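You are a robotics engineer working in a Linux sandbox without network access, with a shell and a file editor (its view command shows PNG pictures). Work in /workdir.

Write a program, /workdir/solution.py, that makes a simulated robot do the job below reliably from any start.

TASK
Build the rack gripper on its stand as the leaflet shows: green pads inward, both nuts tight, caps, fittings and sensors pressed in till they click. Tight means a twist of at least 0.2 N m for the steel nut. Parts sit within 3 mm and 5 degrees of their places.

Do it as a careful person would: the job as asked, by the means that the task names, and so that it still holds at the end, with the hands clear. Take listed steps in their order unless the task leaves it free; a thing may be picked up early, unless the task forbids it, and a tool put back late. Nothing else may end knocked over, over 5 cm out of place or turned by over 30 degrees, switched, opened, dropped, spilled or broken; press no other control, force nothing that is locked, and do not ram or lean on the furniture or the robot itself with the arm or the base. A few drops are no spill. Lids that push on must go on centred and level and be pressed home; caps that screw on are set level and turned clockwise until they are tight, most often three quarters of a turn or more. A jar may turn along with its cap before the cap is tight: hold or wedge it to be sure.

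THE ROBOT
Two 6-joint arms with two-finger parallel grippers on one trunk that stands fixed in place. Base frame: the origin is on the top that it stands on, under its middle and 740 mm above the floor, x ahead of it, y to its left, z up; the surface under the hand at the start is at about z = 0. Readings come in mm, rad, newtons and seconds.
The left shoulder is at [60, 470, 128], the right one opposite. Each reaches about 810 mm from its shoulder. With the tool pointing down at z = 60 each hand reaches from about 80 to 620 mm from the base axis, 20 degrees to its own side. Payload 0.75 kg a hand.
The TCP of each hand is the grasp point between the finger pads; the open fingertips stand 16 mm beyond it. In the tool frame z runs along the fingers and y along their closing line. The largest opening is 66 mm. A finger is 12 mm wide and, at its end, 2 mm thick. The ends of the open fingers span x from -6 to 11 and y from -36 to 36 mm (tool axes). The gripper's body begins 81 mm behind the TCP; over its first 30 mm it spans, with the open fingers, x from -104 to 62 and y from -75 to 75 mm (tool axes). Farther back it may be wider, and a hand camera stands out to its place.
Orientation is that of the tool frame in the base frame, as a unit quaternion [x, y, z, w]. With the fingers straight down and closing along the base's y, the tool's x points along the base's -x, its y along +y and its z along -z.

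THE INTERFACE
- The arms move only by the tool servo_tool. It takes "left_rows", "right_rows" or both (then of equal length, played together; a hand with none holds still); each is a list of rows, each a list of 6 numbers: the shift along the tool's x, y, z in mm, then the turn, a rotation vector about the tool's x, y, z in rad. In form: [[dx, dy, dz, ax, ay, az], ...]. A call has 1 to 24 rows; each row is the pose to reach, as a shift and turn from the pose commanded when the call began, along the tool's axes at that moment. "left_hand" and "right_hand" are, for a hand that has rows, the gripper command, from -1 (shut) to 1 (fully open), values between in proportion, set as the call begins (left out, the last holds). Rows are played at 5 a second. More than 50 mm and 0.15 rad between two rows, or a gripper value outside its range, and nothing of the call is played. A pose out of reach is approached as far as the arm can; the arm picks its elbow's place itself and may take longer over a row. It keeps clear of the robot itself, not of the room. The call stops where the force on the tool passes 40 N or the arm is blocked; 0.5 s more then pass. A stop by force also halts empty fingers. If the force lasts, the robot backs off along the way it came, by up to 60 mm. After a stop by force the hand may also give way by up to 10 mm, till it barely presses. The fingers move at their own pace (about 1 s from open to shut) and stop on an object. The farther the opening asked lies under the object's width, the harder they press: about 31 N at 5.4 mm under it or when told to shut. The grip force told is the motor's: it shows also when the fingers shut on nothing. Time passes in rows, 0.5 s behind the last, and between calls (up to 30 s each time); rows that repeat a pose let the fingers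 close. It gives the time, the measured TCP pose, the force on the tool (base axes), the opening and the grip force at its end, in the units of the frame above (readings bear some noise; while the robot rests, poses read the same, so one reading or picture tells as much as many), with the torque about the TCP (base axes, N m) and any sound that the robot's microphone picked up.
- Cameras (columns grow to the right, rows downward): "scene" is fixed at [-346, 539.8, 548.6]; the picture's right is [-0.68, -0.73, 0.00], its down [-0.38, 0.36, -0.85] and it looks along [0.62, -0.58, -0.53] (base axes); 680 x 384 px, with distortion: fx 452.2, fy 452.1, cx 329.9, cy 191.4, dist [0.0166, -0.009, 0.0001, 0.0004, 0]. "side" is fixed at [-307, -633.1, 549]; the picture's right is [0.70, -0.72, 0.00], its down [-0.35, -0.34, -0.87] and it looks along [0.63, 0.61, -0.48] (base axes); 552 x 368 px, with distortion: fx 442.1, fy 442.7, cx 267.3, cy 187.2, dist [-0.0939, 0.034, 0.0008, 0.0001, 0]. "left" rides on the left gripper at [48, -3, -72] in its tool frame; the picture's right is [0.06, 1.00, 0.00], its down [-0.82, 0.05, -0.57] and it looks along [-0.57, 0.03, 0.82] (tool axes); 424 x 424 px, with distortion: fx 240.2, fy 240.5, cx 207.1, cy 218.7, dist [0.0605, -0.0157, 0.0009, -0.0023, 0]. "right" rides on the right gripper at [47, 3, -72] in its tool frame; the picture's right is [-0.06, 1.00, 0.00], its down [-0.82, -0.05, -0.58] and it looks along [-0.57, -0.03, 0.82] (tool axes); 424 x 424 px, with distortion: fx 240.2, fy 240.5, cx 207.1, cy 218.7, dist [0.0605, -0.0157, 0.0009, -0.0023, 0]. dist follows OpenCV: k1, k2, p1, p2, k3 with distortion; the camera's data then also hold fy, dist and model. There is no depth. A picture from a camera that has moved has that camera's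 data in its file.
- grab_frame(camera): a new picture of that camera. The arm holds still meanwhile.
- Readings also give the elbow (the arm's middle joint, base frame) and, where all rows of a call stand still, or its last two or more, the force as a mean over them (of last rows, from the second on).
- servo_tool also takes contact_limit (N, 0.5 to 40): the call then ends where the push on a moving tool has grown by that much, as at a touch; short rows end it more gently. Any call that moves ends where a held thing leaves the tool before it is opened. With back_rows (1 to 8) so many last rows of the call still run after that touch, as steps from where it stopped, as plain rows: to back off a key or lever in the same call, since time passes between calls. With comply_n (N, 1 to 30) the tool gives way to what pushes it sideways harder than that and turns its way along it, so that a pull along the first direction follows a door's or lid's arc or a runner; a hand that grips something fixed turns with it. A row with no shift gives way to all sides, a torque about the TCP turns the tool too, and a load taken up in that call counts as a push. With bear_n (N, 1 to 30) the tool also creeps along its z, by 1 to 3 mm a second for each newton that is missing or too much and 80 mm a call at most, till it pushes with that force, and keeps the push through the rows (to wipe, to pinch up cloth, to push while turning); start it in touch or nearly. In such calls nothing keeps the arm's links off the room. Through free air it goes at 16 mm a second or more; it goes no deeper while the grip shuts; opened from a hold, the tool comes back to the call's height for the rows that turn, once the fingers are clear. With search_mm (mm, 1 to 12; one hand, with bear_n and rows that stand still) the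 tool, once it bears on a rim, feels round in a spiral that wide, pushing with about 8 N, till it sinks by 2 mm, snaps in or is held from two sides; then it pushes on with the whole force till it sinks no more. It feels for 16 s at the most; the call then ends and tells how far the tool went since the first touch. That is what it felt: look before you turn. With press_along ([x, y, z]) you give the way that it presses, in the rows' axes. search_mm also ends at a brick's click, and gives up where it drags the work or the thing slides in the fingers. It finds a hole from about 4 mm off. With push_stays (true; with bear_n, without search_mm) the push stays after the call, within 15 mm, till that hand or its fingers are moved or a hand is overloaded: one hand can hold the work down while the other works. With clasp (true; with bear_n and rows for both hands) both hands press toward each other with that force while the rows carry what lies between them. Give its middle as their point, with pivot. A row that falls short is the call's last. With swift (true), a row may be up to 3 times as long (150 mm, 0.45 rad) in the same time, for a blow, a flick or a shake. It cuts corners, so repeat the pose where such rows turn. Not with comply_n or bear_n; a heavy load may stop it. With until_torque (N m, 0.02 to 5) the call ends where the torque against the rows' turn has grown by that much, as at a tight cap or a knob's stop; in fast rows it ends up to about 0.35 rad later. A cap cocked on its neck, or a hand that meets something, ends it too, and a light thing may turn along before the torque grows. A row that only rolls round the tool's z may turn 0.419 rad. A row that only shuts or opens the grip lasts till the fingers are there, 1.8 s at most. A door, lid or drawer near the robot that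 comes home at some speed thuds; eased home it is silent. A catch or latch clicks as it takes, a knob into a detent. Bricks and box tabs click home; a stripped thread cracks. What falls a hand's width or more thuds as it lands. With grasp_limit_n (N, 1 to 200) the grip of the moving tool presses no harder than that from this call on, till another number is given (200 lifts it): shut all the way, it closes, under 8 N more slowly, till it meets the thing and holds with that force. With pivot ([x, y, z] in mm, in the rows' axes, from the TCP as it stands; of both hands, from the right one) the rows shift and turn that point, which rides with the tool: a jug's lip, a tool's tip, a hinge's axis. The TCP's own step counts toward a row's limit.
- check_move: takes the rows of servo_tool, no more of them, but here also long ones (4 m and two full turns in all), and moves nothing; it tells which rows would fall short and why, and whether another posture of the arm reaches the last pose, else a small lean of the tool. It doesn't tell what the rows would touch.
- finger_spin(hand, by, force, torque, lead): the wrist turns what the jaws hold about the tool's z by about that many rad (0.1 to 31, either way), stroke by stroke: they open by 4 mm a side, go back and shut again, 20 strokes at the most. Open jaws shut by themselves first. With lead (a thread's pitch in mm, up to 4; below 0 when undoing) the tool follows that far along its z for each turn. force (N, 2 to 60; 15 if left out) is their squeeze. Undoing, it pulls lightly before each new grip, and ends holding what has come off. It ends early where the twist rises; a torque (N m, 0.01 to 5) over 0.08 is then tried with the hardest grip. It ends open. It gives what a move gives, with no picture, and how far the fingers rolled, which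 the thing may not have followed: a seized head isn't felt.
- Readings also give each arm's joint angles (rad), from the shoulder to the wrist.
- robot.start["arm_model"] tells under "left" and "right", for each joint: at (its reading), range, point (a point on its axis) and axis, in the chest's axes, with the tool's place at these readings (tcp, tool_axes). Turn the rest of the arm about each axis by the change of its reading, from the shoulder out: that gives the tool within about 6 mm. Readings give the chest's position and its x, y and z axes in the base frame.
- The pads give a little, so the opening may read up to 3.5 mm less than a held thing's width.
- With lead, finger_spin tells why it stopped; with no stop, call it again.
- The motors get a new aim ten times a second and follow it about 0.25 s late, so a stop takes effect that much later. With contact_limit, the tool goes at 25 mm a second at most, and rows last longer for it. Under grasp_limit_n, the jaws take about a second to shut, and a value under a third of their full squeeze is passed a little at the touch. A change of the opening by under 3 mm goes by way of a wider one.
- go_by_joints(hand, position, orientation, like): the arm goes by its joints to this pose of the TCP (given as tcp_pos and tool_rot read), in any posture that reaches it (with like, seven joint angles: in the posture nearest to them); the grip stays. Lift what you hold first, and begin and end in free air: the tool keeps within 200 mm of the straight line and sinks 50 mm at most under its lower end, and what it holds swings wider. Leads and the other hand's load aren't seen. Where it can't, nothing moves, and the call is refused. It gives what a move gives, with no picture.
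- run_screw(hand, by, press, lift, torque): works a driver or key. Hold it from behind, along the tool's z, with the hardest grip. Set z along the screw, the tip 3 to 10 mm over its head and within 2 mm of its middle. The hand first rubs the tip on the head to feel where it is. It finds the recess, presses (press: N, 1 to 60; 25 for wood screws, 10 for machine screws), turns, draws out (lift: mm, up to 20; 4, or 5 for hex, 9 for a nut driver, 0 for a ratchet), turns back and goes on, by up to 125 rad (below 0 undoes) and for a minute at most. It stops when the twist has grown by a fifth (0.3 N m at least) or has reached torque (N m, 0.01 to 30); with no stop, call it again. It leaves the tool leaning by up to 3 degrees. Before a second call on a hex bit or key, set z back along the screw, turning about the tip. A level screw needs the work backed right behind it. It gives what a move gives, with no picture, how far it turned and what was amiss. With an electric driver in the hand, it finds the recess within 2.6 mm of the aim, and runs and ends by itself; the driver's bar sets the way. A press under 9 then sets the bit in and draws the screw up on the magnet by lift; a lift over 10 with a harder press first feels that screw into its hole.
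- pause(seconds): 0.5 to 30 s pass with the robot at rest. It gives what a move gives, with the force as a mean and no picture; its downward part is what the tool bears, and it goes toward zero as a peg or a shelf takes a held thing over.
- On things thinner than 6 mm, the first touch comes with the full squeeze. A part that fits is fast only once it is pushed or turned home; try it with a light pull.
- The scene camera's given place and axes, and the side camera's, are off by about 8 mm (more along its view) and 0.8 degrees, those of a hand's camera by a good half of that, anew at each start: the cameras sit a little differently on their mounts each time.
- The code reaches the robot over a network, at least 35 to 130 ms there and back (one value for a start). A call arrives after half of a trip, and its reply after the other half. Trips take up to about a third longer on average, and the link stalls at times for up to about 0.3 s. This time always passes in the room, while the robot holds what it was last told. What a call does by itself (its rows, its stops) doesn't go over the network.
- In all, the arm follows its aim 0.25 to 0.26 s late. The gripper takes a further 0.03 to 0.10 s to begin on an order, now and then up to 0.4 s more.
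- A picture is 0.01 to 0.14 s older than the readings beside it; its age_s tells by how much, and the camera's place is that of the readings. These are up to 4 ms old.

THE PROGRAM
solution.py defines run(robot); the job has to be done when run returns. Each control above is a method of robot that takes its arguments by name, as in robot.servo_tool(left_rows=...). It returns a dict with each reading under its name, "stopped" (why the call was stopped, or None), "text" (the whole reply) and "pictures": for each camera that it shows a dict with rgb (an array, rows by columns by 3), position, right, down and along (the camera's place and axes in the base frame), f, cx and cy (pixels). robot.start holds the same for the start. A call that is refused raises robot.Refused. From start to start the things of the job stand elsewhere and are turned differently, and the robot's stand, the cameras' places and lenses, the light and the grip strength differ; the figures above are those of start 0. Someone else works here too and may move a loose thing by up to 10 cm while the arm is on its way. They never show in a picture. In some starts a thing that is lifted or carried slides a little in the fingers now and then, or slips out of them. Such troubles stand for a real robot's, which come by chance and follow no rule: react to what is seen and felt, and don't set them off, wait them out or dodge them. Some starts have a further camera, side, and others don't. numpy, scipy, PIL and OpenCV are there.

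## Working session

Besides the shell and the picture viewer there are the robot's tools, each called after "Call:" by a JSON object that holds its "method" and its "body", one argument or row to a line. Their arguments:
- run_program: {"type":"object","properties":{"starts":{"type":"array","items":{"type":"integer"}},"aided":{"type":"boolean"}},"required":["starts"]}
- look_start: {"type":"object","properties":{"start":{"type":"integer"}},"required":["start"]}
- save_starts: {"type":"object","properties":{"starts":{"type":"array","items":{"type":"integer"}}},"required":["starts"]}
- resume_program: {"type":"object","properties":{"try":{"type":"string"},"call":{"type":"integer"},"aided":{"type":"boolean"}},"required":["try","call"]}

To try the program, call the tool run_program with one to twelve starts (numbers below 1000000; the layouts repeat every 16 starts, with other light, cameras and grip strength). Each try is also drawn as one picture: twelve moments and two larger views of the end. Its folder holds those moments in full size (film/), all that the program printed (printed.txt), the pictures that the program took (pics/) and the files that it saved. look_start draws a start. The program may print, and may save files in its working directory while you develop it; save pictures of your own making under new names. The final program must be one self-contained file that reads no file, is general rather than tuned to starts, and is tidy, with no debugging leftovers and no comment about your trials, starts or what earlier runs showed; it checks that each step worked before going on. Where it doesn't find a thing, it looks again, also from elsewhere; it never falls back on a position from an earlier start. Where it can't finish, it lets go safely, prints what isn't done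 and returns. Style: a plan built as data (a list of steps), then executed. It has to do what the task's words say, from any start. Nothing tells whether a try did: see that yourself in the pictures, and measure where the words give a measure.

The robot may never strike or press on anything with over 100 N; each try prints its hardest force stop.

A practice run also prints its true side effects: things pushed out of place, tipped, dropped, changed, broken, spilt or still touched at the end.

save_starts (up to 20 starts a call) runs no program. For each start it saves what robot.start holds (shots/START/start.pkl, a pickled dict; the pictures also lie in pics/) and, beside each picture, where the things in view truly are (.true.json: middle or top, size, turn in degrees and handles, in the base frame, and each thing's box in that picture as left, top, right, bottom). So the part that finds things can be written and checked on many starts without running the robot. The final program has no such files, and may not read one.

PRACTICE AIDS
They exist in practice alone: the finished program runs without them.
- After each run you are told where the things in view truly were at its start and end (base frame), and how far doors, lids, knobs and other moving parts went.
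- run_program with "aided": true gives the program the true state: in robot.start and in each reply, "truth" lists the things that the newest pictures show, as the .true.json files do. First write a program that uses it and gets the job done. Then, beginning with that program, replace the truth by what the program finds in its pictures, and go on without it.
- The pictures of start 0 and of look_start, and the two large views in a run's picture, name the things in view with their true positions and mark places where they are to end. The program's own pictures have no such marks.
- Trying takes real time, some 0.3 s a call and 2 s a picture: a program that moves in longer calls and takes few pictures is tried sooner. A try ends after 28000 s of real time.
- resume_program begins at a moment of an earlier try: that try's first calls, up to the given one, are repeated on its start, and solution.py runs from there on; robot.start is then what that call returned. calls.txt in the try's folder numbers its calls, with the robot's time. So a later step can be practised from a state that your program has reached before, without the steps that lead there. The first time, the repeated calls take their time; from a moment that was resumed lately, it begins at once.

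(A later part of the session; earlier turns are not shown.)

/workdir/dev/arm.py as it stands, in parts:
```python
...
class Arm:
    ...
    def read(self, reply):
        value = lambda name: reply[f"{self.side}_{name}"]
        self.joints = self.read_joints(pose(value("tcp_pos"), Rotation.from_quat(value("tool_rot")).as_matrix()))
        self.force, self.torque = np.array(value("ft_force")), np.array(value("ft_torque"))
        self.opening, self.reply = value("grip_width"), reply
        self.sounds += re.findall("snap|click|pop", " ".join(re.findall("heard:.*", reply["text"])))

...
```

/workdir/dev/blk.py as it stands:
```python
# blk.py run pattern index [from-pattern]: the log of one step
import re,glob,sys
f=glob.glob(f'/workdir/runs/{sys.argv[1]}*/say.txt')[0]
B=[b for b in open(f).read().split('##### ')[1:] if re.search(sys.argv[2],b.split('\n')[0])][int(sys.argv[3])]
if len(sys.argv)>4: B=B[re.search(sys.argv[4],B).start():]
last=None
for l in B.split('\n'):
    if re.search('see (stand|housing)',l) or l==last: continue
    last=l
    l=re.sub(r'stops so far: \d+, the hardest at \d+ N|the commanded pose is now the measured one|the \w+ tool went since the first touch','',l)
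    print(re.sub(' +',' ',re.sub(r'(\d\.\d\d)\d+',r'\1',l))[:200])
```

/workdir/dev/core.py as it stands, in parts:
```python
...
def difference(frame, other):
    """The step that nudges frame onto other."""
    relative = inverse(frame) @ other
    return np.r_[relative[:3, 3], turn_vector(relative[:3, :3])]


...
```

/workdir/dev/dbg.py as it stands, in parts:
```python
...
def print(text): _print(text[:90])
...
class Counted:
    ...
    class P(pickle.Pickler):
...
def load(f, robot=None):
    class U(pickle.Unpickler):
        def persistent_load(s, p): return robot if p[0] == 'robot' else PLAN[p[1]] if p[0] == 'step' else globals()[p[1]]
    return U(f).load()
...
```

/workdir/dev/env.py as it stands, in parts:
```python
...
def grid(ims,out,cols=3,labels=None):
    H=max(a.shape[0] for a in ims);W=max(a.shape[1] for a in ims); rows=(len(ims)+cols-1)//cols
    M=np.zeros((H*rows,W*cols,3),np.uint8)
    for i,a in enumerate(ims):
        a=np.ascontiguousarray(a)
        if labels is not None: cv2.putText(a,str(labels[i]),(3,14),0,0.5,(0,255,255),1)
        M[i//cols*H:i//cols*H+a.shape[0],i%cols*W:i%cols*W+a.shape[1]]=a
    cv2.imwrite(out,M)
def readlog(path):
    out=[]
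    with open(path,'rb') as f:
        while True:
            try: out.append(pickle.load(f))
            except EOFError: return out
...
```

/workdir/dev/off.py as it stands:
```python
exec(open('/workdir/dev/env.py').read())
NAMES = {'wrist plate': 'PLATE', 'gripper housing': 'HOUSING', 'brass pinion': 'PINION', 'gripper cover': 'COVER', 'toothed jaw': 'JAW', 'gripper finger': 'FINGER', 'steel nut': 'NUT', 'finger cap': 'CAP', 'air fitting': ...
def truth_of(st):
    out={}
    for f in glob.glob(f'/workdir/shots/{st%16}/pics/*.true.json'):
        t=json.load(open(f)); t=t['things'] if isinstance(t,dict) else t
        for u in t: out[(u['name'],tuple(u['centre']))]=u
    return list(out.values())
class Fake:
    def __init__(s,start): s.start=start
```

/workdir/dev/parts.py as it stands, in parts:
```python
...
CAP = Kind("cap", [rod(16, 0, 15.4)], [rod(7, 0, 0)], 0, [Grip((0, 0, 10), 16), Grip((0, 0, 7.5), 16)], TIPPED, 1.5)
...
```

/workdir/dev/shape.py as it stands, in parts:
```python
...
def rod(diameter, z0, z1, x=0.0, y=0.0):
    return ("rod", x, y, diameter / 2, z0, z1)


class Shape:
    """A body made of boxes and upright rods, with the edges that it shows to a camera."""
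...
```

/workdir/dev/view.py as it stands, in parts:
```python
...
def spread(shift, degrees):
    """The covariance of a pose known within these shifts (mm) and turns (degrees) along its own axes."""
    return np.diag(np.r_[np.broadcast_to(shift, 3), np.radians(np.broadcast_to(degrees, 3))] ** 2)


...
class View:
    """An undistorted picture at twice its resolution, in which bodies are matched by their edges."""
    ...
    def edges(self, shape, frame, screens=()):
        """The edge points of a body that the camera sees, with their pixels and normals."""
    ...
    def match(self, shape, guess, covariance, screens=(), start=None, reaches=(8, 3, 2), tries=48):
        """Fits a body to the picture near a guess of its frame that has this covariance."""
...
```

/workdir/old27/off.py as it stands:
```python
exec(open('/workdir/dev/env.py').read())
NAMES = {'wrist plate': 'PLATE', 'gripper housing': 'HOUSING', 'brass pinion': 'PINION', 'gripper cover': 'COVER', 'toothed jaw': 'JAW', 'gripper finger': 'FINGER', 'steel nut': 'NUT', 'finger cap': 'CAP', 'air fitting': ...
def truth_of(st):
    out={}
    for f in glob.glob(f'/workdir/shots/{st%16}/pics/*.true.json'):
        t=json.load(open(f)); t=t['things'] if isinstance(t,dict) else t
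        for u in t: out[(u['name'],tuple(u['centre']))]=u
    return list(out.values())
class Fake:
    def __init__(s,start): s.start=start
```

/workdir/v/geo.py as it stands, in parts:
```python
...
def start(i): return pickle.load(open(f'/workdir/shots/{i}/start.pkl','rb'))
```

View /workdir/v/o.png

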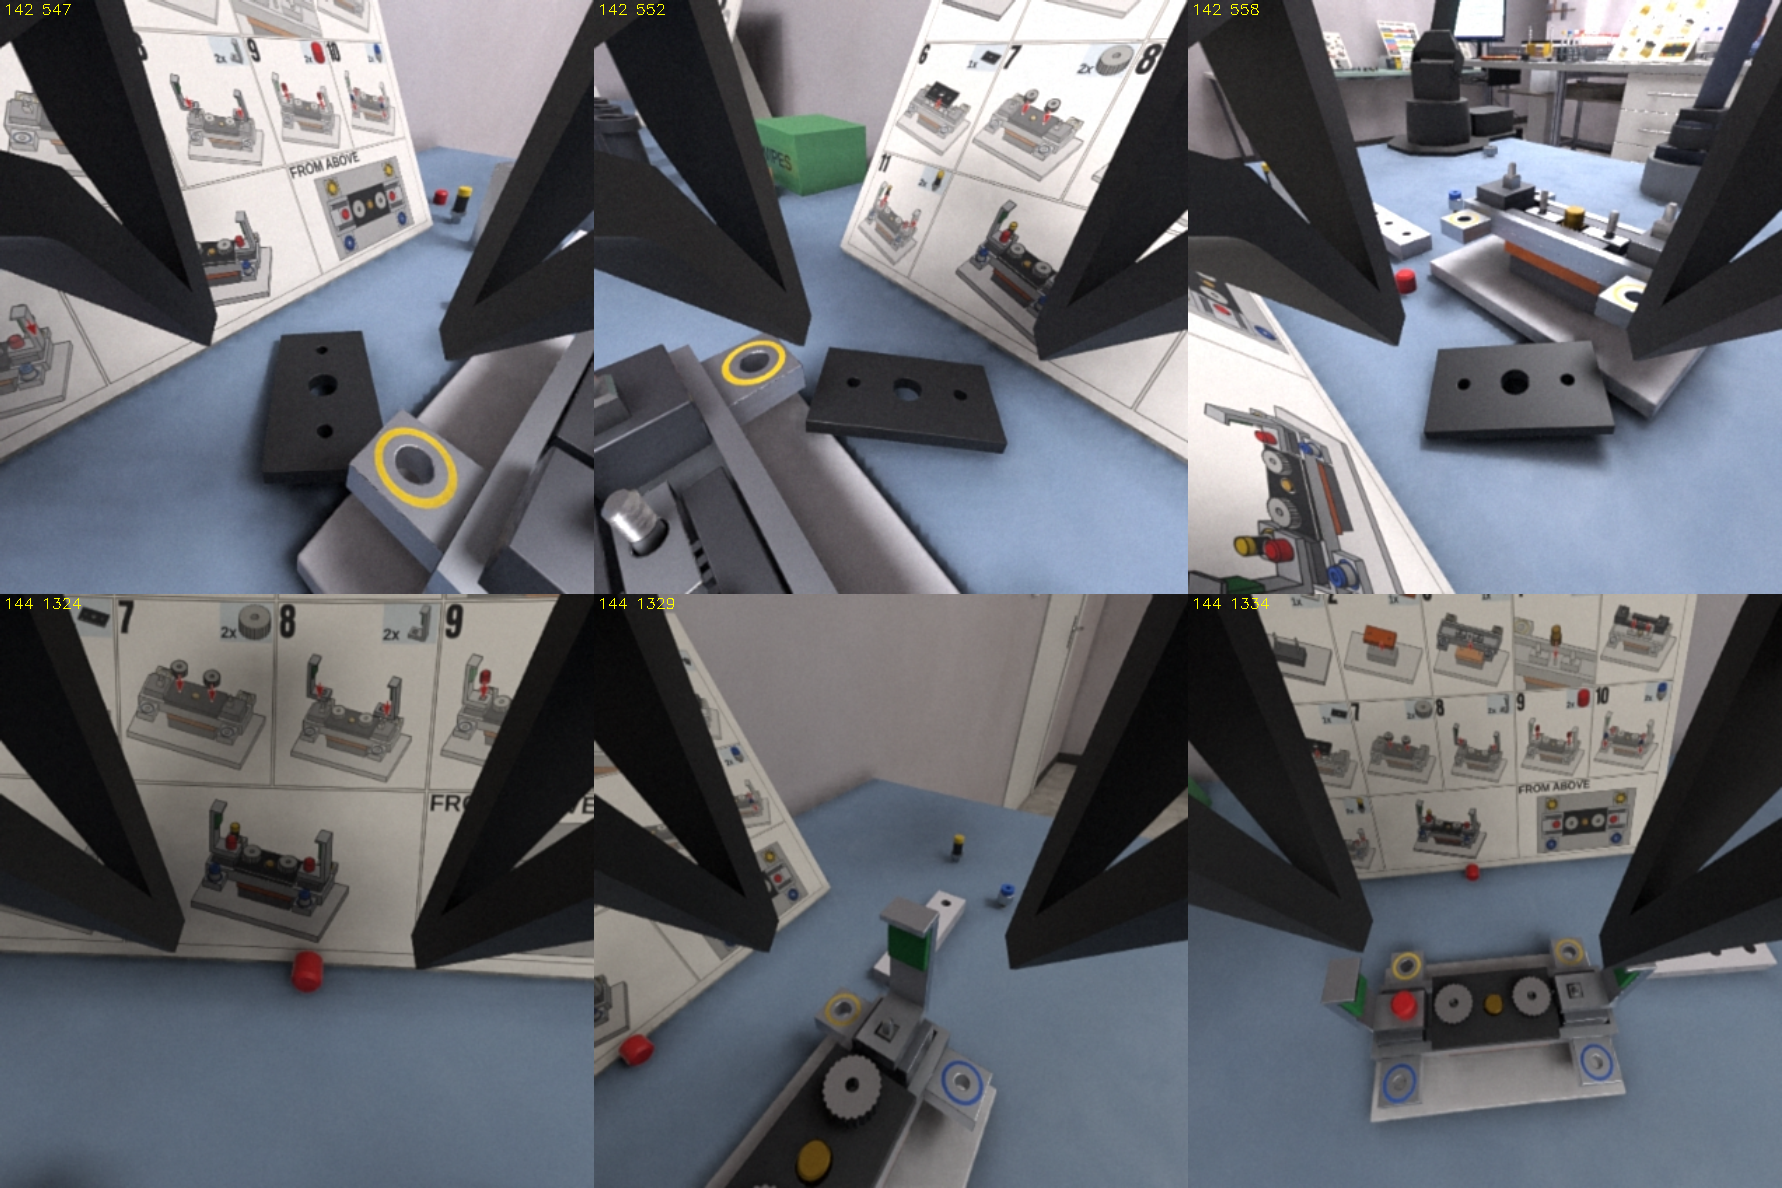

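```bash
cd /workdir; grep -h -A1 "TROUBLE.*slipped" runs/*/say.txt | grep -v "^--" | cut -c1-170 | paste - - | cut -c1-220; grep -l "slipped" runs/*/printed.txt | wc -l; ls runs | wc -l; python3 dev/blk.py 030_start143 "plug in: right cap" 1 | tail -22;  python3 dev/blk.py 030_start143 "plug in: right cap" 2 | tail -5; python3 dev/blk.py 030_start143 "plug in: right cap" 0 "pick miss" | head -14
```

```text
TROUBLE the jaw slipped out of the hand	   TRUTH [([49.0, -125.0, 21.0], 76.0, 0), ([338.0, -199.0, 21.0], -98.0, 0)]
TROUBLE the jaw slipped out of the hand	   TRUTH [([116.0, -70.0, 22.0], 91.0, 0), ([488.0, -334.0, 21.0], 147.0, 0)]
TROUBLE the cover slipped out of the hand	   TRUTH [([417.0, 82.0, 12.0], -45.0, 9)]
TROUBLE the wrist plate slipped out of the hand	   TRUTH [([322.0, 292.0, 5.0], 90.0, 0)]
4
77
 1271 r rows 35 pad [176.1 15.2 43.6] lag [ 0 9 -8 -2 8 3] F [1.6 2.7 5.4] w 14.1 
 1273 see cap held 0.05 n104 [ 0.3 -0. -0.1] [-0.1 -0.1 -0. ]
 swivel 0.05 0.69 40 [ -6.35 -0.49 -11.59 0.04 -100.01 -0.16]
 1273 see cap held 0.69 n38 [ 0.1 -0.2 0.2] [-0.2 -0.4 -0. ]
 1273 see cap held wide 0.70 n38 [ 0.1 -0.2 0.3] [-0.3 -0.5 -0. ]
 1274 r rows 10 pad [190.1 -8.9 8.8] lag [ 9 -47 21 6 -18 5] F [ -5.7 -11. 17.4] w 14.1 
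 1275 r rows 2 pad [190.3 -8.8 8.8] lag [ 19 -23 -6 18 11 10] F [-10.6 -13.9 17.6] w 14.1 
 1276 r rows 3 pad [191.4 -10.4 8.7] lag [ 29 -41 6 32 -8 9] F [-3.9 28.2 25.1] w 14.1 
lowered to 0.3 [22.92 0.28 67.67]
 1277 r rows 3 pad [199.4 -13. 9.2] lag [ 36 -25 -6 34 14 0] F [-16. -13.6 19.3] w 14.1 
lowered to 0.6 [30.95 0.58 67.24]
 1278 r rows 3 pad [199.1 -13.3 8.9] lag [ 1 9 13 5 -6 1] F [ 1.8 11.7 6.5] w 14.1 
 1279 r rows 3 open 21 pad [202.3 -14.2 8.8] lag [-4 10 8 -3 -5 1] F [ 5.2 15.5 7.6] w 20.5 
 1280 r rows 3 open 46 pad [205.5 -15.5 9. ] lag [ -5 3 22 -1 -12 2] F [ 7.9 25.5 9.5] w 45.2 
 1281 r rows 7 pad [199.1 -39. 46.8] lag [ 0 52 2 4 -4 0] F [ 4.7 17.1 -3.4] w 45.6 
 1283 see cap 0.03 n104 [ 1.5 -9.1 -1.2] [ 0.1 0.2 -0.5]
 set down False
 TRUTH [([198.0, -19.0, 8.0], 11.0, 0), ([366.0, 52.0, 92.0], -159.0, 0)]
TROUBLE the cap is not where it was
 TRUTH [([198.0, -19.0, 8.0], 11.0, 0), ([366.0, 52.0, 92.0], -159.0, 0)]
== checkpoint trouble call 1285 time 1784.9

plug in: right cap
TROUBLE row 8 steps farther than a row can; nothing moved
 TRUTH [([198.0, -19.0, 8.0], 11.0, 0), ([366.0, 52.0, 92.0], -159.0, 0)]
== checkpoint trouble call 1289 time 1784.9

pick miss [1.42 0.49 0.23]
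 1258 see cap 0.57 n120 [-0.6 0. 0.8] [ 0.2 0.4 -0.2]
 1259 r rows 6 open 0 pad [473.4 -99.8 9. ] lag [ 1 10 -4 -2 2 4] F [6.3 3.9 6.4] w 14.8 
 1260 r rows 8 pad [ 473.3 -100.6 35.5] lag [ 2 53 4 -4 5 0] F [ 4.9 2.4 -5.5] w 14.8 
 1262 see cap held 0.66 n52 [ 0.9 0.1 -0.1] [-0.1 -1.4 0. ]
 1262 see cap held wide 0.67 n52 [ 1. 0.1 -0.2] [-0.2 -1.4 0. ]
 1265 r rows 42 pad [361.1 -74.2 159.3] lag [ 1 -27 8 -2 11 1] F [-12.6 -16.7 11.7] w 14.1 
 1267 see cap held 0.12 n48 [-0.2 0.1 -0. ] [-0. 0.4 0. ]
 swivel 0.11 0.47 103 [12.77 0.07 -5.44 0.31 56.85 -0.35]
 1267 see cap held 0.48 n102 [-0.6 0.6 -0. ] [ 0. -0.1 -0.1]
 1267 see cap held wide 0.49 n101 [-1.3 0.8 -0. ] [ 0.1 -0.1 -0.3]
 1267 see finger 0.48 n174 [-1.3 1.3 0.5] [-0. -0.3 -0.8]
 SLID [-13.81 0.65 1.15 -0.6 55.03 0.18]
TROUBLE the cap has slid too far in the fingers
```

```bash
cd /workdir; grep -m1 "joint 5 at its end" runs/030_start146/say.txt | cut -c1-600; python3 - <<'E'
exec(open('/workdir/dev/env.py').read())
st=pickle.load(open('/workdir/shots/0/start.pkl','rb')); print([(j['range']) for j in st['arm_model']['left']['joints']] if 'joints' in st['arm_model']['left'] else st['arm_model']['left'])
L=readlog('/workdir/runs/030_start146/log.pkl')
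for e in L:
    if e['tag']=='play' and e['n'] in (733,737): print(e['n'],e['q0'],e['q'],e['rows'].max(0),e['rows'].min(0)); print(e['rows'][:12])
E
cat > dev/fitk.py <<'E'
# mean match score of model variants on logged pictures
exec(open('/workdir/dev/env.py').read())
def cases(kind,runs,most=60,least=0.45):
    out=[]
    for run in sorted(sum((glob.glob(f'/workdir/runs/{r}*') for r in runs),[])):
        L=readlog(run+'/log.pkl'); P={e['n']:e for e in L if e['tag']=='pic'}; best={}
        for e in L:
            if e['tag']=='match' and e['kind']==kind.name and e['n'] in P and e['score']>least and e['frame'][2,3]<190: best[e['n']]=e
        out+=[(P[n]['pic'],e) for n,e in best.items()]
    out=[out[i] for i in np.random.default_rng(0).permutation(len(out))[:most]]; res=[]
    for pic,e in out:
        v=View(pic); v.free=np.unpackbits(e['free'])[:v.free.size].reshape(v.free.shape)>0
        res.append((v,e,[(getattr(globals()[k],'shape',globals()[k]),f,g) for k,f,g in e['screens']]))
    return res
def rate(shape,C,cov=spread(1.5,2)):
    M=[v.match(shape,e['frame'],cov,s,reaches=(5,3,2),tries=16) for v,e,s in C]; h=np.array([e['held'] for _,e,_ in C])
    sc=np.array([m.score for m in M]); n=np.array([m.count for m in M]); d=np.array([difference(e['frame'],m.frame) for m,(_,e,_) in zip(M,C)])
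    return f'held {sc[h].mean():.3f} n{n[h].mean():.0f} dz {d[h,2].mean():.2f} | free {sc[~h].mean():.3f} n{n[~h].mean():.0f} dz {d[~h,2].mean():.2f}'
E
cat > /tmp/f.py <<'E'
exec(open('/workdir/dev/fitk.py').read())
C=cases(CAP,['030'])
print('old',rate(CAP.shape,C))
for h,d,top in [(14,12,16),(13.5,12,16),(13,12,16),(14,12.6,16),(14,11.4,16),(14,12,15.5),(14.5,12,16),(14,12,16.5)]:
    print(h,d,top,rate(Shape([rod(16,0,h)],[rod(d,0,top),rod(7,0,0)],1.5),C))
E
python3 /tmp/f.py
```

```text
 733 r rows 22   pad [164.9 -62.2 247.3] lag [0 0 0 0 0 0] F [ -2.9 -10.7  -9.9] w 57.4 right hand out of reach, approached as far as the arm can: row 9 (row 9: joint 5 at its end (1 is at the shoulder); short by 11.0 mm and 0.07 rad)
{'at': [0.88855, 0.20385, 0.0, 1.34635, -0.00017, 1.60518, 0.88698], 'range': [[-3.05433, 3.05433], [-1.81514, 1.22173], [0.0, 0.0], [0.03491, 3.10669], [-3.05433, 3.05433], [-1.8326, 2.19911], [-3.05433, 3.05433]], 'point': [[60.0, 470.0, -48.0], [60.0, 470.0, 0.0], [60.0, 470.0, 0.0], [135.1, 377.6, 281.8], [261.1, 222.4, 285.9], [324.2, 144.8, 288.0], [323.3, 145.9, 183.2]], 'axis': [[0.0, 0.0, -1.0], [0.7762, 0.6305, 0.0], [0.0, 0.0, 0.0], [0.7762, 0.6305, 0.0], [-0.6304, 0.776, -0.0206], [0.7762, 0.6305, 0.0003], [0.0085, -0.0108, 0.9999]], 'slides': [False, False, False, False, False, False, False], 'tcp': [322.6, 146.9, 88.2], 'tool_axes': [[-1.0, 0.0007, 0.0077], [0.0008, 0.9999, 0.0108], [-0.0077, 0.0108, -0.9999]]}
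733 [1.29 0.66 1.17 0.03 1.69 0.27] [1.29 0.54 0.74 0.05 2.19 0.32] [1.29 0.58 1.91 0.05 2.28 0.33] [ 0.36 -0.51  0.69 -0.05  1.75  0.05]
[[1.29 0.58 1.14 0.03 1.75 0.28]
 [1.29 0.55 1.11 0.03 1.81 0.28]
 [1.29 0.52 1.07 0.03 1.88 0.29]
 [1.29 0.5  1.02 0.04 1.95 0.29]
 [1.29 0.49 0.96 0.04 2.02 0.3 ]
 [1.29 0.49 0.9  0.04 2.1  0.31]
 [1.29 0.5  0.81 0.05 2.15 0.32]
 [1.29 0.53 0.69 0.05 2.16 0.33]
 [1.29 0.53 0.69 0.05 2.28 0.33]
 [1.28 0.49 0.71 0.05 2.16 0.32]
 [1.19 0.39 0.83 0.04 2.12 0.29]
 [1.1  0.29 0.95 0.03 2.08 0.26]]
737 [1.29 0.53 0.74 0.05 2.19 0.32] [1.29 0.53 0.73 0.06 2.19 0.33] [1.29 0.49 1.91 0.06 2.24 0.33] [ 0.36 -0.51  0.69 -0.05  1.75  0.05]
[[ 1.29  0.49  0.69  0.06  2.16  0.33]
 [ 1.29  0.49  0.69  0.06  2.24  0.33]
 [ 1.24  0.44  0.77  0.05  2.14  0.31]
 [ 1.15  0.35  0.88  0.04  2.1   0.29]
 [ 1.07  0.25  1.    0.03  2.06  0.26]
 [ 0.97  0.15  1.12  0.02  2.02  0.23]
 [ 0.88  0.05  1.24  0.01  1.98  0.2 ]
 [ 0.78 -0.06  1.37 -0.    1.93  0.17]
 [ 0.68 -0.17  1.5  -0.01  1.89  0.14]
 [ 0.58 -0.28  1.63 -0.02  1.84  0.11]
 [ 0.47 -0.39  1.77 -0.03  1.79  0.08]
 [ 0.36 -0.51  1.91 -0.05  1.75  0.05]]
old held 0.696 n53 dz -0.02 | free 0.740 n110 dz -0.11
14 12 16 held 0.621 n84 dz 2.61 | free 0.679 n154 dz 1.68
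13.5 12 16 held 0.554 n85 dz 2.52 | free 0.665 n154 dz 2.12
13 12 16 held 0.511 n85 dz 2.52 | free 0.620 n152 dz 2.43
14 12.6 16 held 0.584 n84 dz 2.09 | free 0.661 n156 dz 1.38
14 11.4 16 held 0.605 n85 dz 2.92 | free 0.651 n151 dz 1.80
14 12 15.5 held 0.620 n83 dz 3.21 | free 0.639 n154 dz 1.83
14.5 12 16 held 0.621 n84 dz 2.11 | free 0.642 n153 dz 1.12
14 12 16.5 held 0.555 n86 dz 1.58 | free 0.668 n153 dz 1.44
```

```bash
cd /workdir; cat > /tmp/f.py <<'E'
exec(open('/workdir/dev/fitk.py').read())
C=cases(CAP,['030'])
for D,h,d,top in [(16,14,12,16),(16,14.5,12,16.5),(16,15,12,17),(16,14.5,12,17),(16,14.5,12.5,16.5),(16,15,12.5,17),(16,15,13,17),(16,14,13,16),(15.5,14,12,16),(16.5,14,12.5,16),(16,13.5,12.5,15.5),(16,14,13,16.5)]:
    print(D,h,d,top,rate(Shape([rod(D,0,h)],[rod(d,0,top),rod(7,0,0)],1.5),C))
sh=Shape([rod(16,0,14)],[rod(12,0,16),rod(7,0,0)],1.5); ims=[]
for v,e,s in C[:12]:
    m=v.match(sh,e['frame'],spread(1.5,2),s,reaches=(5,3,2),tries=16); uv=v.edges(sh,m.frame,s)[1]; c=uv.mean(0).astype(int).clip(30,394); sc=7
    a=cv2.resize(np.clip(v.rgb,0,255).astype(np.uint8)[c[1]-30:c[1]+30,c[0]-30:c[0]+30,::-1],None,fx=sc,fy=sc,interpolation=cv2.INTER_CUBIC)
    for u in uv: cv2.circle(a,tuple(np.round((u-c+30.5)*sc-0.5).astype(int)),1,(0,255,0),-1)
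    ims.append(a[::-1,::-1])
grid(ims,'/workdir/v/o.png',4)
E
python3 /tmp/f.py; grep -h -A12 '"finger cap"' shots/0/pics/*scene*.true.json | tr -d ' \n' | cut -c1-300
```

```text
16 14 12 16 held 0.621 n84 dz 2.61 | free 0.679 n154 dz 1.68
16 14.5 12 16.5 held 0.622 n86 dz 1.58 | free 0.676 n153 dz 1.03
16 15 12 17 held 0.619 n86 dz 0.60 | free 0.670 n153 dz 0.42
16 14.5 12 17 held 0.551 n87 dz 0.78 | free 0.663 n152 dz 0.84
16 14.5 12.5 16.5 held 0.595 n85 dz 1.23 | free 0.661 n155 dz 0.79
16 15 12.5 17 held 0.591 n87 dz 0.23 | free 0.657 n156 dz 0.19
16 15 13 17 held 0.541 n86 dz -0.12 | free 0.619 n158 dz 0.08
16 14 13 16 held 0.546 n84 dz 1.65 | free 0.632 n157 dz 1.24
15.5 14 12 16 held 0.594 n83 dz 3.28 | free 0.659 n153 dz 3.33
16.5 14 12.5 16 held 0.618 n85 dz 1.50 | free 0.670 n157 dz -0.21
16 13.5 12.5 15.5 held 0.582 n83 dz 3.20 | free 0.661 n156 dz 2.15
16 14 13 16.5 held 0.556 n87 dz 0.42 | free 0.633 n156 dz 1.01
{"time_s":0.0,"things":[{"name":"wristplate","centre":[326.0,291.0,5.0],"size":[84.0,50.0,10.0],"yaw":90.0,"tilt":0,"foot_top_z":[0.0,10.0],"box":[147,237,202,274]},{"name":"gripperhousing","centre":[148.0,258.0,9.0],"size":[180.0,110.0,18.0],"yaw":-8.0,"tilt":0,"foot_top_z":[0.0,18.0],"box":[194,25
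```

View /workdir/v/o.png

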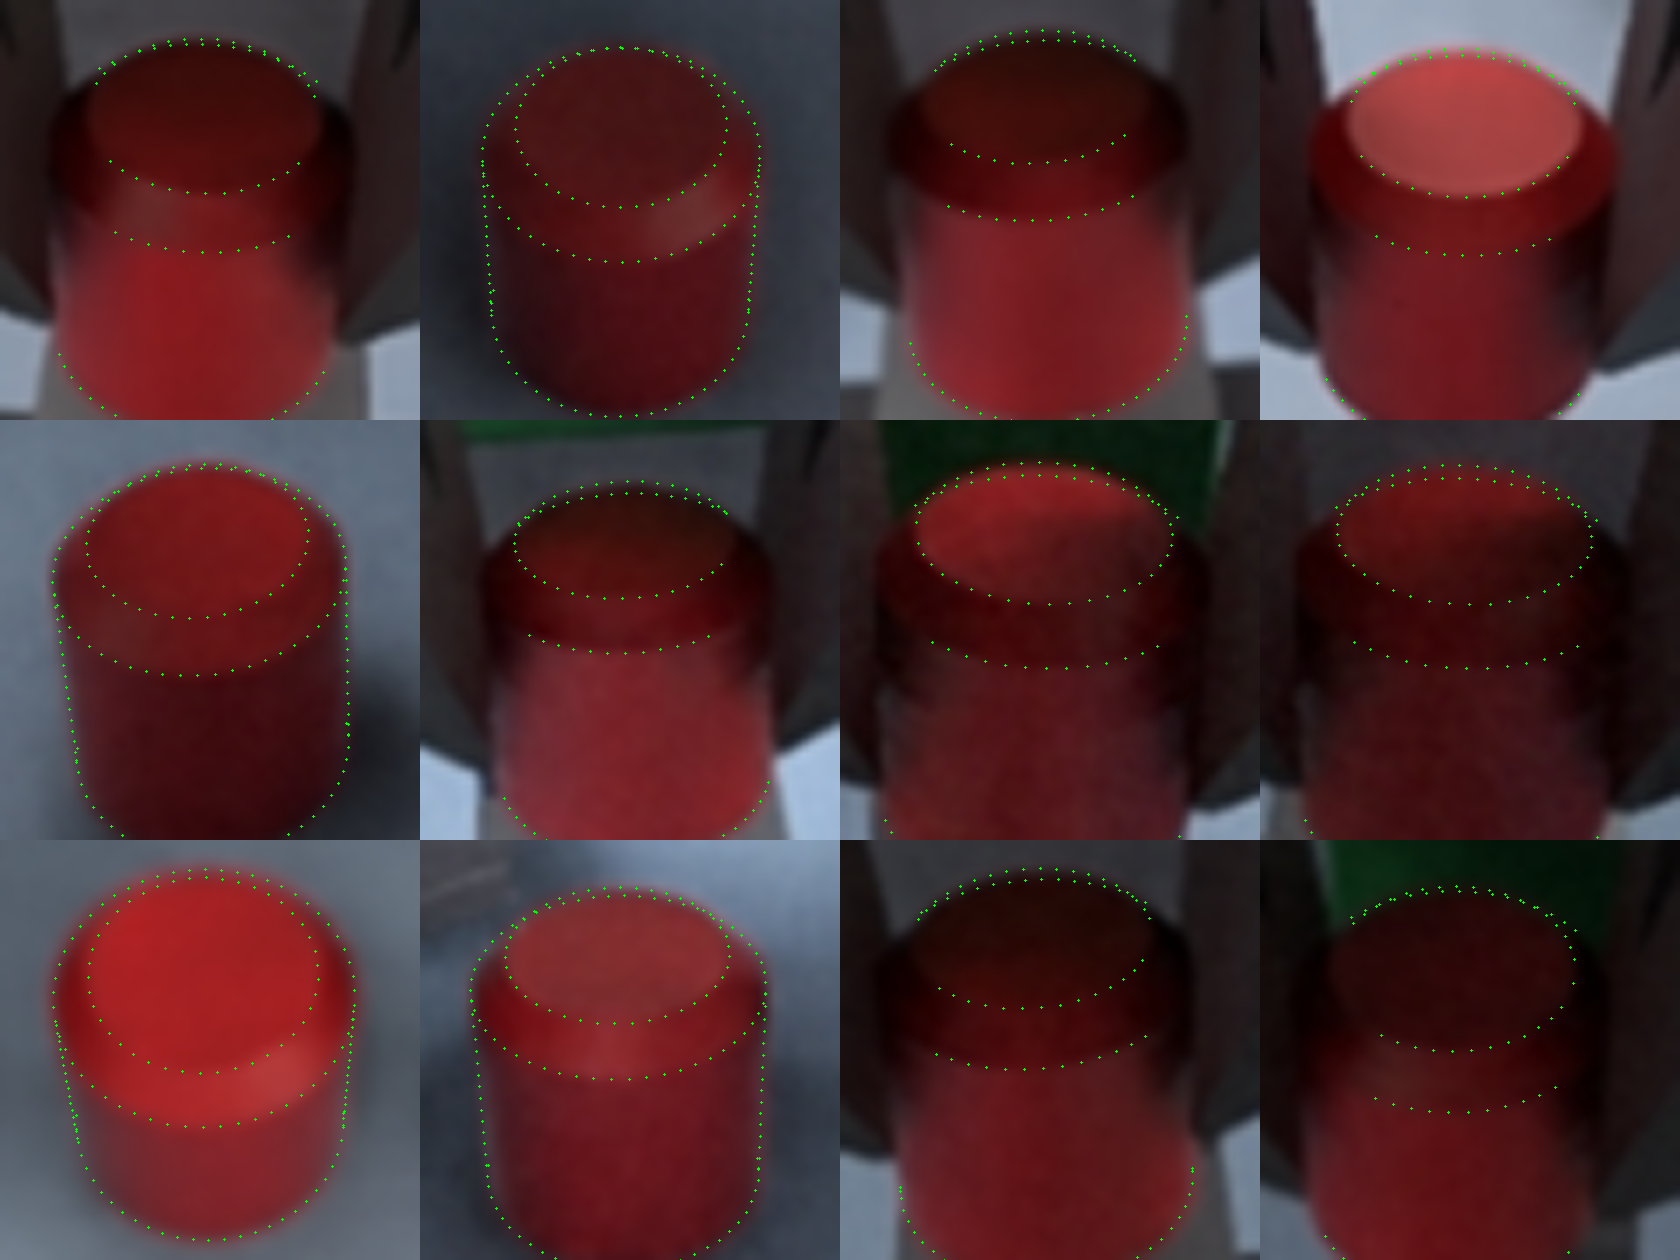

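```bash
cd /workdir; python3 - <<'E'
exec(open('/workdir/dev/off.py').read())
for t in {t['name']:t for t in truth_of(0)}.values(): print(t['name'],t['size'],t.get('foot_top_z'))
E
cat > /tmp/f.py <<'E'
exec(open('/workdir/dev/fitk.py').read())
C=cases(CAP,['030'])
for D,h,d,top in [(16,14,12,16),(16.3,14,12.3,16),(16.6,14,12.6,16),(16.5,14.5,12.5,16.5),(16.3,14.5,12.3,16.5),(16.3,14.8,12.3,16.8),(16.5,14.8,12.5,16.8),(17,14,13,16),(16.5,15,12.5,17)]:
    print(D,h,d,top,rate(Shape([rod(D,0,h)],[rod(d,0,top),rod(7,0,0)],1.5),C))
E
python3 /tmp/f.py; grep -h "open 0" runs/030*/say.txt | grep -o "w [0-9.]*" | sort | uniq -c | awk '{printf "%s:%s ",$3,$1}'
```

```text
wrist plate [84.0, 50.0, 10.0] [0.0, 10.0]
gripper housing [180.0, 110.0, 18.0] [0.0, 18.0]
brass pinion [14.0, 14.0, 21.0] [0.0, 21.0]
gripper cover [92.0, 52.0, 8.0] [0.0, 8.0]
toothed jaw [117.0, 37.0, 41.0] [0.0, 41.0]
gripper finger [41.0, 24.0, 79.0] [0.0, 79.0]
steel nut [27.0, 27.0, 16.0] [0.0, 16.0]
finger cap [16.0, 16.0, 16.0] [0.0, 16.0]
air fitting [17.0, 17.0, 28.0] [0.0, 28.0]
jaw sensor [17.0, 17.0, 40.0] [0.0, 40.0]
16 14 12 16 held 0.621 n84 dz 2.61 | free 0.679 n154 dz 1.68
16.3 14 12.3 16 held 0.617 n85 dz 1.92 | free 0.676 n155 dz 0.56
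16.6 14 12.6 16 held 0.614 n85 dz 1.27 | free 0.665 n157 dz -0.60
16.5 14.5 12.5 16.5 held 0.624 n87 dz 0.45 | free 0.676 n157 dz -0.87
16.3 14.5 12.3 16.5 held 0.624 n86 dz 0.89 | free 0.679 n154 dz -0.10
16.3 14.8 12.3 16.8 held 0.624 n87 dz 0.29 | free 0.677 n154 dz -0.49
16.5 14.8 12.5 16.8 held 0.627 n88 dz -0.18 | free 0.674 n156 dz -1.26
17 14 13 16 held 0.597 n86 dz 0.40 | free 0.641 n159 dz -2.09
16.5 15 12.5 17 held 0.627 n89 dz -0.58 | free 0.669 n158 dz -1.42
0.0:2 10.6:1 11.4:5 12.3:1 12.5:8 14.3:2 14.4:2 14.6:1 14.7:1 14.8:5 15.0:3 15.1:1 15.4:4 15.5:3 22.9:1 23.0:2 23.2:1 23.3:3 23.4:5 23.5:2 23.6:2 25.0:1 25.1:8 25.2:7 25.3:15 25.4:7 25.5:18 25.6:18 25.7:18 25.8:17 25.9:12 26.0:5 36.1:4 36.2:9 36.3:10 36.4:1 36.5:5 49.0:1 49.1:3 49.2:1 49.3:2 49.4:2 50.8:1 50.9:5 51.0:2 51.7:3 51.8:4 52.1:1 
```

```bash
cd /workdir; python3 dev/blk.py 030_start143 "stud: left nut" 0 "pick miss" | head -14;  python3 dev/blk.py 030_start143 "stud: left nut" 1 | head -32; python3 dev/blk.py 030_start141 "pinion" 0 "pick miss" | head -14; python3 dev/blk.py 030_start143 "mount: right finger" 0 | tail -12
```

```text
pick miss [0.91 0.71 0.62]
 599 see nut 0.56 n192 [-0.1 0.1 1.5] [ 0.1 -0. -0. ]
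 600 r rows 6 open 0 pad [ 236.8 -173.7 5.5] lag [-3 -2 1 1 0 -4] F [1.8 0. 4.7] w 25.8 
 601 r rows 7 pad [ 236. -173.7 35.9] lag [ 0 30 16 -1 2 -4] F [ 0.1 -0.6 -8.7] w 25.8 
 603 see nut held 0.54 n135 [ 0.4 0.1 -0.3] [-0.1 -0.2 0. ]
 603 see nut held wide 0.53 n136 [ 0.5 0.1 -0.5] [-0.2 -0.4 0. ]
 605 r rows 18 pad [147.4 40.2 45. ] lag [-2 3 -4 3 12 0] F [2.4 2.4 4.4] w 25.8 
 607 see nut held 0.52 n135 [ 0.1 0. -0.1] [-0. -0.2 0. ]
 607 see nut held wide 0.53 n135 [ 0.2 0. -0.1] [-0.1 -0.4 0. ]
 608 r rows 4 pad [147.5 40.5 28. ] lag [-1 -3 5 4 1 1] F [0.3 2.5 4.6] w 25.8 
 609 r rows 3 pad [147.6 39.5 17.8] lag [-2 -1 6 4 3 2] F [0.2 0.7 4.6] w 25.8 
 610 r rows 2 pad [147.7 40.6 14.2] lag [-2 1 1 4 6 2] F [0.2 1.9 4.5] w 25.8 
 611 r rows 2 pad [147.6 40.5 10.8] lag [-1 5 -5 4 9 1] F [-0.2 2.5 4.3] w 25.8 
lowered to 3.8 [0.6 3.79 0.1 ]
start on its stud: left nut
 649 l rows 21 pad [137.2 -21.2 49. ] lag [-3 9 -3 8 4 -7] F [ 0.1 -2.5 3. ] w 25.8 
 651 see nut held 0.02 n155 [ 0. -0. -0.1] [-0. 0. 0.]
 swivel 0.01 0.31 132 [ -0.26 -0.51 10.19 -0.33 -43.28 0.18]
 651 see nut held 0.02 n155 [ 0. -0. -0.1] [-0. 0. 0.]
 651 see nut held wide 0.12 n158 [ 4.5 0.1 -3.7] [-0.1 0.5 -0. ]
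 652 l rows 4 pad [137.5 -20.2 32.1] lag [-4 8 -1 14 2 -6] F [ 1.6 -2.3 4.1] w 25.8 
 653 l rows 2 pad [138.2 -20.7 23.6] lag [-2 9 0 11 3 -4] F [-0.7 1. 2.5] w 25.8 
 654 l rows 2 pad [138.4 -20.8 20.1] lag [-2 6 1 15 1 -8] F [ 0.8 -2.1 2.8] w 25.8 
 655 l rows 2 pad [137. -20.8 17.3] lag [-1 7 2 11 2 -7] F [0. 2. 3.1] w 25.8 
 656 l rows 2 pad [137.7 -19.5 15.6] lag [-1 7 6 2 1 -3] F [-2.1 3.2 2.5] w 25.8 
lowered to 3.1 [1.25 3.11 0.44]
 657 l rows 2 pad [139. -20. 13.6] lag [5 8 3 3 7 6] F [-2.2 5.8 1.6] w 25.8 
 658 l rows 2 pad [137.8 -20.5 12.9] lag [ 6 4 5 9 7 -1] F [-2.8 7.8 4.5] w 25.8 
lowered to 0.5 [0.5 0.55 0.34]
 659 l rows 3 pad [137.7 -20.2 13.1] lag [ 1 29 10 4 -2 -5] F [ 5. -10.2 -2.2] w 25.8 
 660 l rows 3 open 32 pad [137.7 -20.1 13.1] lag [ 1 29 10 5 -4 -1] F [ 4.3 -10.7 -2. ] w 31.9 
 661 l rows 3 open 57 pad [137.6 -20.3 13.7] lag [ 0 29 8 5 -2 -3] F [-0.4 0.8 -1.4] w 56.6 
 662 l rows 6 pad [137.7 -20.4 63.5] lag [ 1 46 10 5 -2 0] F [ 0. -0.2 -5.9] w 56.6 
 664 see nut 0.25 n177 [-2. -1.7 -4.3] [-2. 0.5 -0.1]
 set down False
 TRUTH [([396.0, -406.0, 8.0], -2.0, 0), ([131.0, -23.0, 8.0], -77.0, 0)]
TROUBLE the nut is not where it was
 TRUTH [([396.0, -406.0, 8.0], -2.0, 0), ([131.0, -23.0, 8.0], -77.0, 0)]
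== checkpoint trouble call 666 time 830.7

pick miss [0.74 0.83 0.47]
 349 see pinion 0.52 n189 [ 0.7 0.6 -0.6] [-0. 0.1 0. ]
 350 r rows 6 open 0 pad [ 302.3 -324.6 18.8] lag [ 0 0 2 2 -2 5] F [-2.2 -2.2 5.1] w 12.5 
 351 r rows 7 pad [ 302.4 -324.4 49.8] lag [-1 32 11 0 -2 0] F [ 1. -0.1 -9.9] w 12.5 
 353 see pinion held 0.52 n93 [-0.3 0.5 0.5] [1. 0.5 0. ]
 353 see pinion held wide 0.55 n92 [-0.4 -0.9 0.6] [-2.4 0.6 -0. ]
 355 r rows 20 pad [372. -12.3 123.4] lag [ -2 9 -11 2 8 5] F [3.3 2.8 5.8] w 12.5 
 357 see pinion held 0.40 n93 [-0.1 0.1 -0.2] [0.4 0.3 0. ]
 swivel 0.39 0.64 94 [-7.43 -0. -5.14 0.16 41.99 -0.11]
 357 see pinion held 0.65 n93 [ 0. -0. 0.] [-0.1 -0. 0. ]
 357 see pinion held wide 0.65 n93 [ 0. -0. 0.] [-0.2 -0. -0. ]
 SLID [ 6.46 0.18 7.08 0.63 42.52 -0.23]
TROUBLE the pinion has slid too far in the fingers
 TRUTH [([367.0, -10.0, 115.0], 28.0, 3)]
mount: right finger
way False right 13.09 lean 19.99 yaw -45.00 [ 676.96 -418.73 0. ] [150. 20. 0.] []
 1078 r rows 23 open 40 pad [ 655.4 -415.4 90.1] lag [ 2 5 -4 -1 9 -2] F [3.4 0.1 4.4] w 40.3 
 1080 see finger 0.23 n101 [-31.2 24.4 0.1] [0.4 0.6 2.8]
TROUBLE the finger is not where it was
 TRUTH [([617.0, -395.0, 40.0], 178.0, 0), ([364.0, 62.0, 113.0], 91.0, 0)]
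== checkpoint trouble call 1081 time 1468.7
```

```bash
cd /workdir; python3 dev/blk.py 030_start143 "stud: left nut" 0 "lowered to 3.8" | tail -28; python3 - <<'E'
exec(open('/workdir/dev/env.py').read())
out=[];labs=[]
for run,ns in (('030_start141',(353,357,361,362,363)),('030_start143',range(630,652))):
    L=readlog(glob.glob('/workdir/runs/'+run+'*')[0]+'/log.pkl')
    for p in [e for e in L if e['tag']=='pic' and e['n'] in ns][-5:]:
        v=View(p['pic']); sc=3; a=cv2.resize(np.clip(v.rgb,0,255).astype(np.uint8)[:,:,::-1],None,fx=sc,fy=sc,interpolation=cv2.INTER_CUBIC); a=(255*(a/255.)**0.7).astype(np.uint8)
        for k,m in enumerate(e for e in L if e['tag']=='match' and e['n']==p['n'] and e['kind'] in('nut','pinion')):
            for u in m['pixels']: cv2.circle(a,tuple(np.round((u+0.5)*sc-0.5).astype(int)),1,[(0,255,0),(255,0,255),(0,255,255),(0,0,255),(255,255,0)][k%5],-1)
        out.append(a[90*sc:240*sc,132*sc:282*sc][::-1,::-1]); labs.append(p['n'])
grid(out,'/workdir/v/o.png',4,labs)
E
```

```text
way True left 3.75 lean 0.0 yaw -89.65 [149.69 40.63 -0.02] [367.56 21.49 70.01] []
 626 l rows 20 open 43 pad [146.8 40.3 91.2] lag [-1 4 -3 3 10 0] F [ 0.8 -1.7 3.9] w 42.9 
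 628 see nut 0.62 n170 [ 0.5 0.1 -1.7] [ 0. -0.1 -0. ]
 629 l rows 9 pad [146.6 39.6 33.8] lag [ 0 7 -3 -6 5 1] F [ 0.7 -0.8 4.4] w 42.9 
 630 l rows 2 pad [148. 40.2 27.8] lag [ 0 9 -7 0 8 0] F [-0.2 -0.5 4.4] w 42.9 
 632 see nut 0.49 n189 [-0.1 -0.1 2.1] [-0.1 -0. -0. ]
 633 l rows 2 pad [147.3 40.9 22.4] lag [ 1 10 -3 8 7 -4] F [-0.1 -2.8 3.4] w 42.9 
 634 l rows 2 pad [147. 40.4 18.5] lag [ 0 7 -4 11 9 -8] F [ 1.3 -1.1 4.2] w 42.9 
 635 l rows 3 pad [144.5 40.2 9.5] lag [-1 7 -3 1 6 -5] F [-1.1 -0.2 5.1] w 42.9 
 636 l rows 2 pad [146.5 41. 7.9] lag [-2 9 1 -1 0 -4] F [ 0.5 -1.5 3. ] w 42.9 
pick miss [0.5 0.31 0.5 ]
 638 see nut 0.56 n189 [-0.7 -0.2 1. ] [-0.1 0.1 0. ]
 639 l rows 6 open 0 pad [147.7 41.5 6.7] lag [-1 9 3 1 -2 -2] F [-0.1 2.1 4.5] w 25.8 
 640 l rows 8 pad [148.2 41.8 37.5] lag [ 0 39 16 1 -5 -3] F [-0.3 0.2 -6.5] w 25.8 
 642 see nut held 0.35 n137 [ 0.2 0.1 -0.5] [ 0.1 -1.2 0. ]
 swivel 0.35 0.35 138 [-0.07 0.12 0.64 -0.06 -1.59 -0.01]
 642 see nut held 0.35 n137 [ 0.2 0.1 -0.5] [ 0.1 -1.2 0. ]
 642 see nut held wide 0.36 n137 [ 0.2 0.2 -0.6] [ 0.2 -1.3 0. ]
 644 l rows 19 pad [366.9 24.1 127.3] lag [ 0 25 -3 1 10 -4] F [-10. 13.4 -6.4] w 25.8 
 646 see nut held 0.40 n137 [-0.1 0. 0.2] [0. 0.2 0. ]
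 swivel 0.39 0.60 155 [ -7.59 0.41 -10.61 -0.4 49.71 0.13]
 646 see nut held 0.62 n155 [-0.6 0.2 0. ] [ 0.1 -0. -0. ]
 646 see nut held wide 0.62 n155 [-0.7 0.2 0. ] [ 0.1 -0. -0. ]
 SLID [ 6.47 0.63 9.77 0.57 48.78 -0.2 ]
TROUBLE the nut has slid too far in the fingers
 TRUTH [([396.0, -406.0, 8.0], -2.0, 0), ([364.0, 18.0, 129.0], -174.0, 1)]
== checkpoint trouble call 647 time 805.2
```

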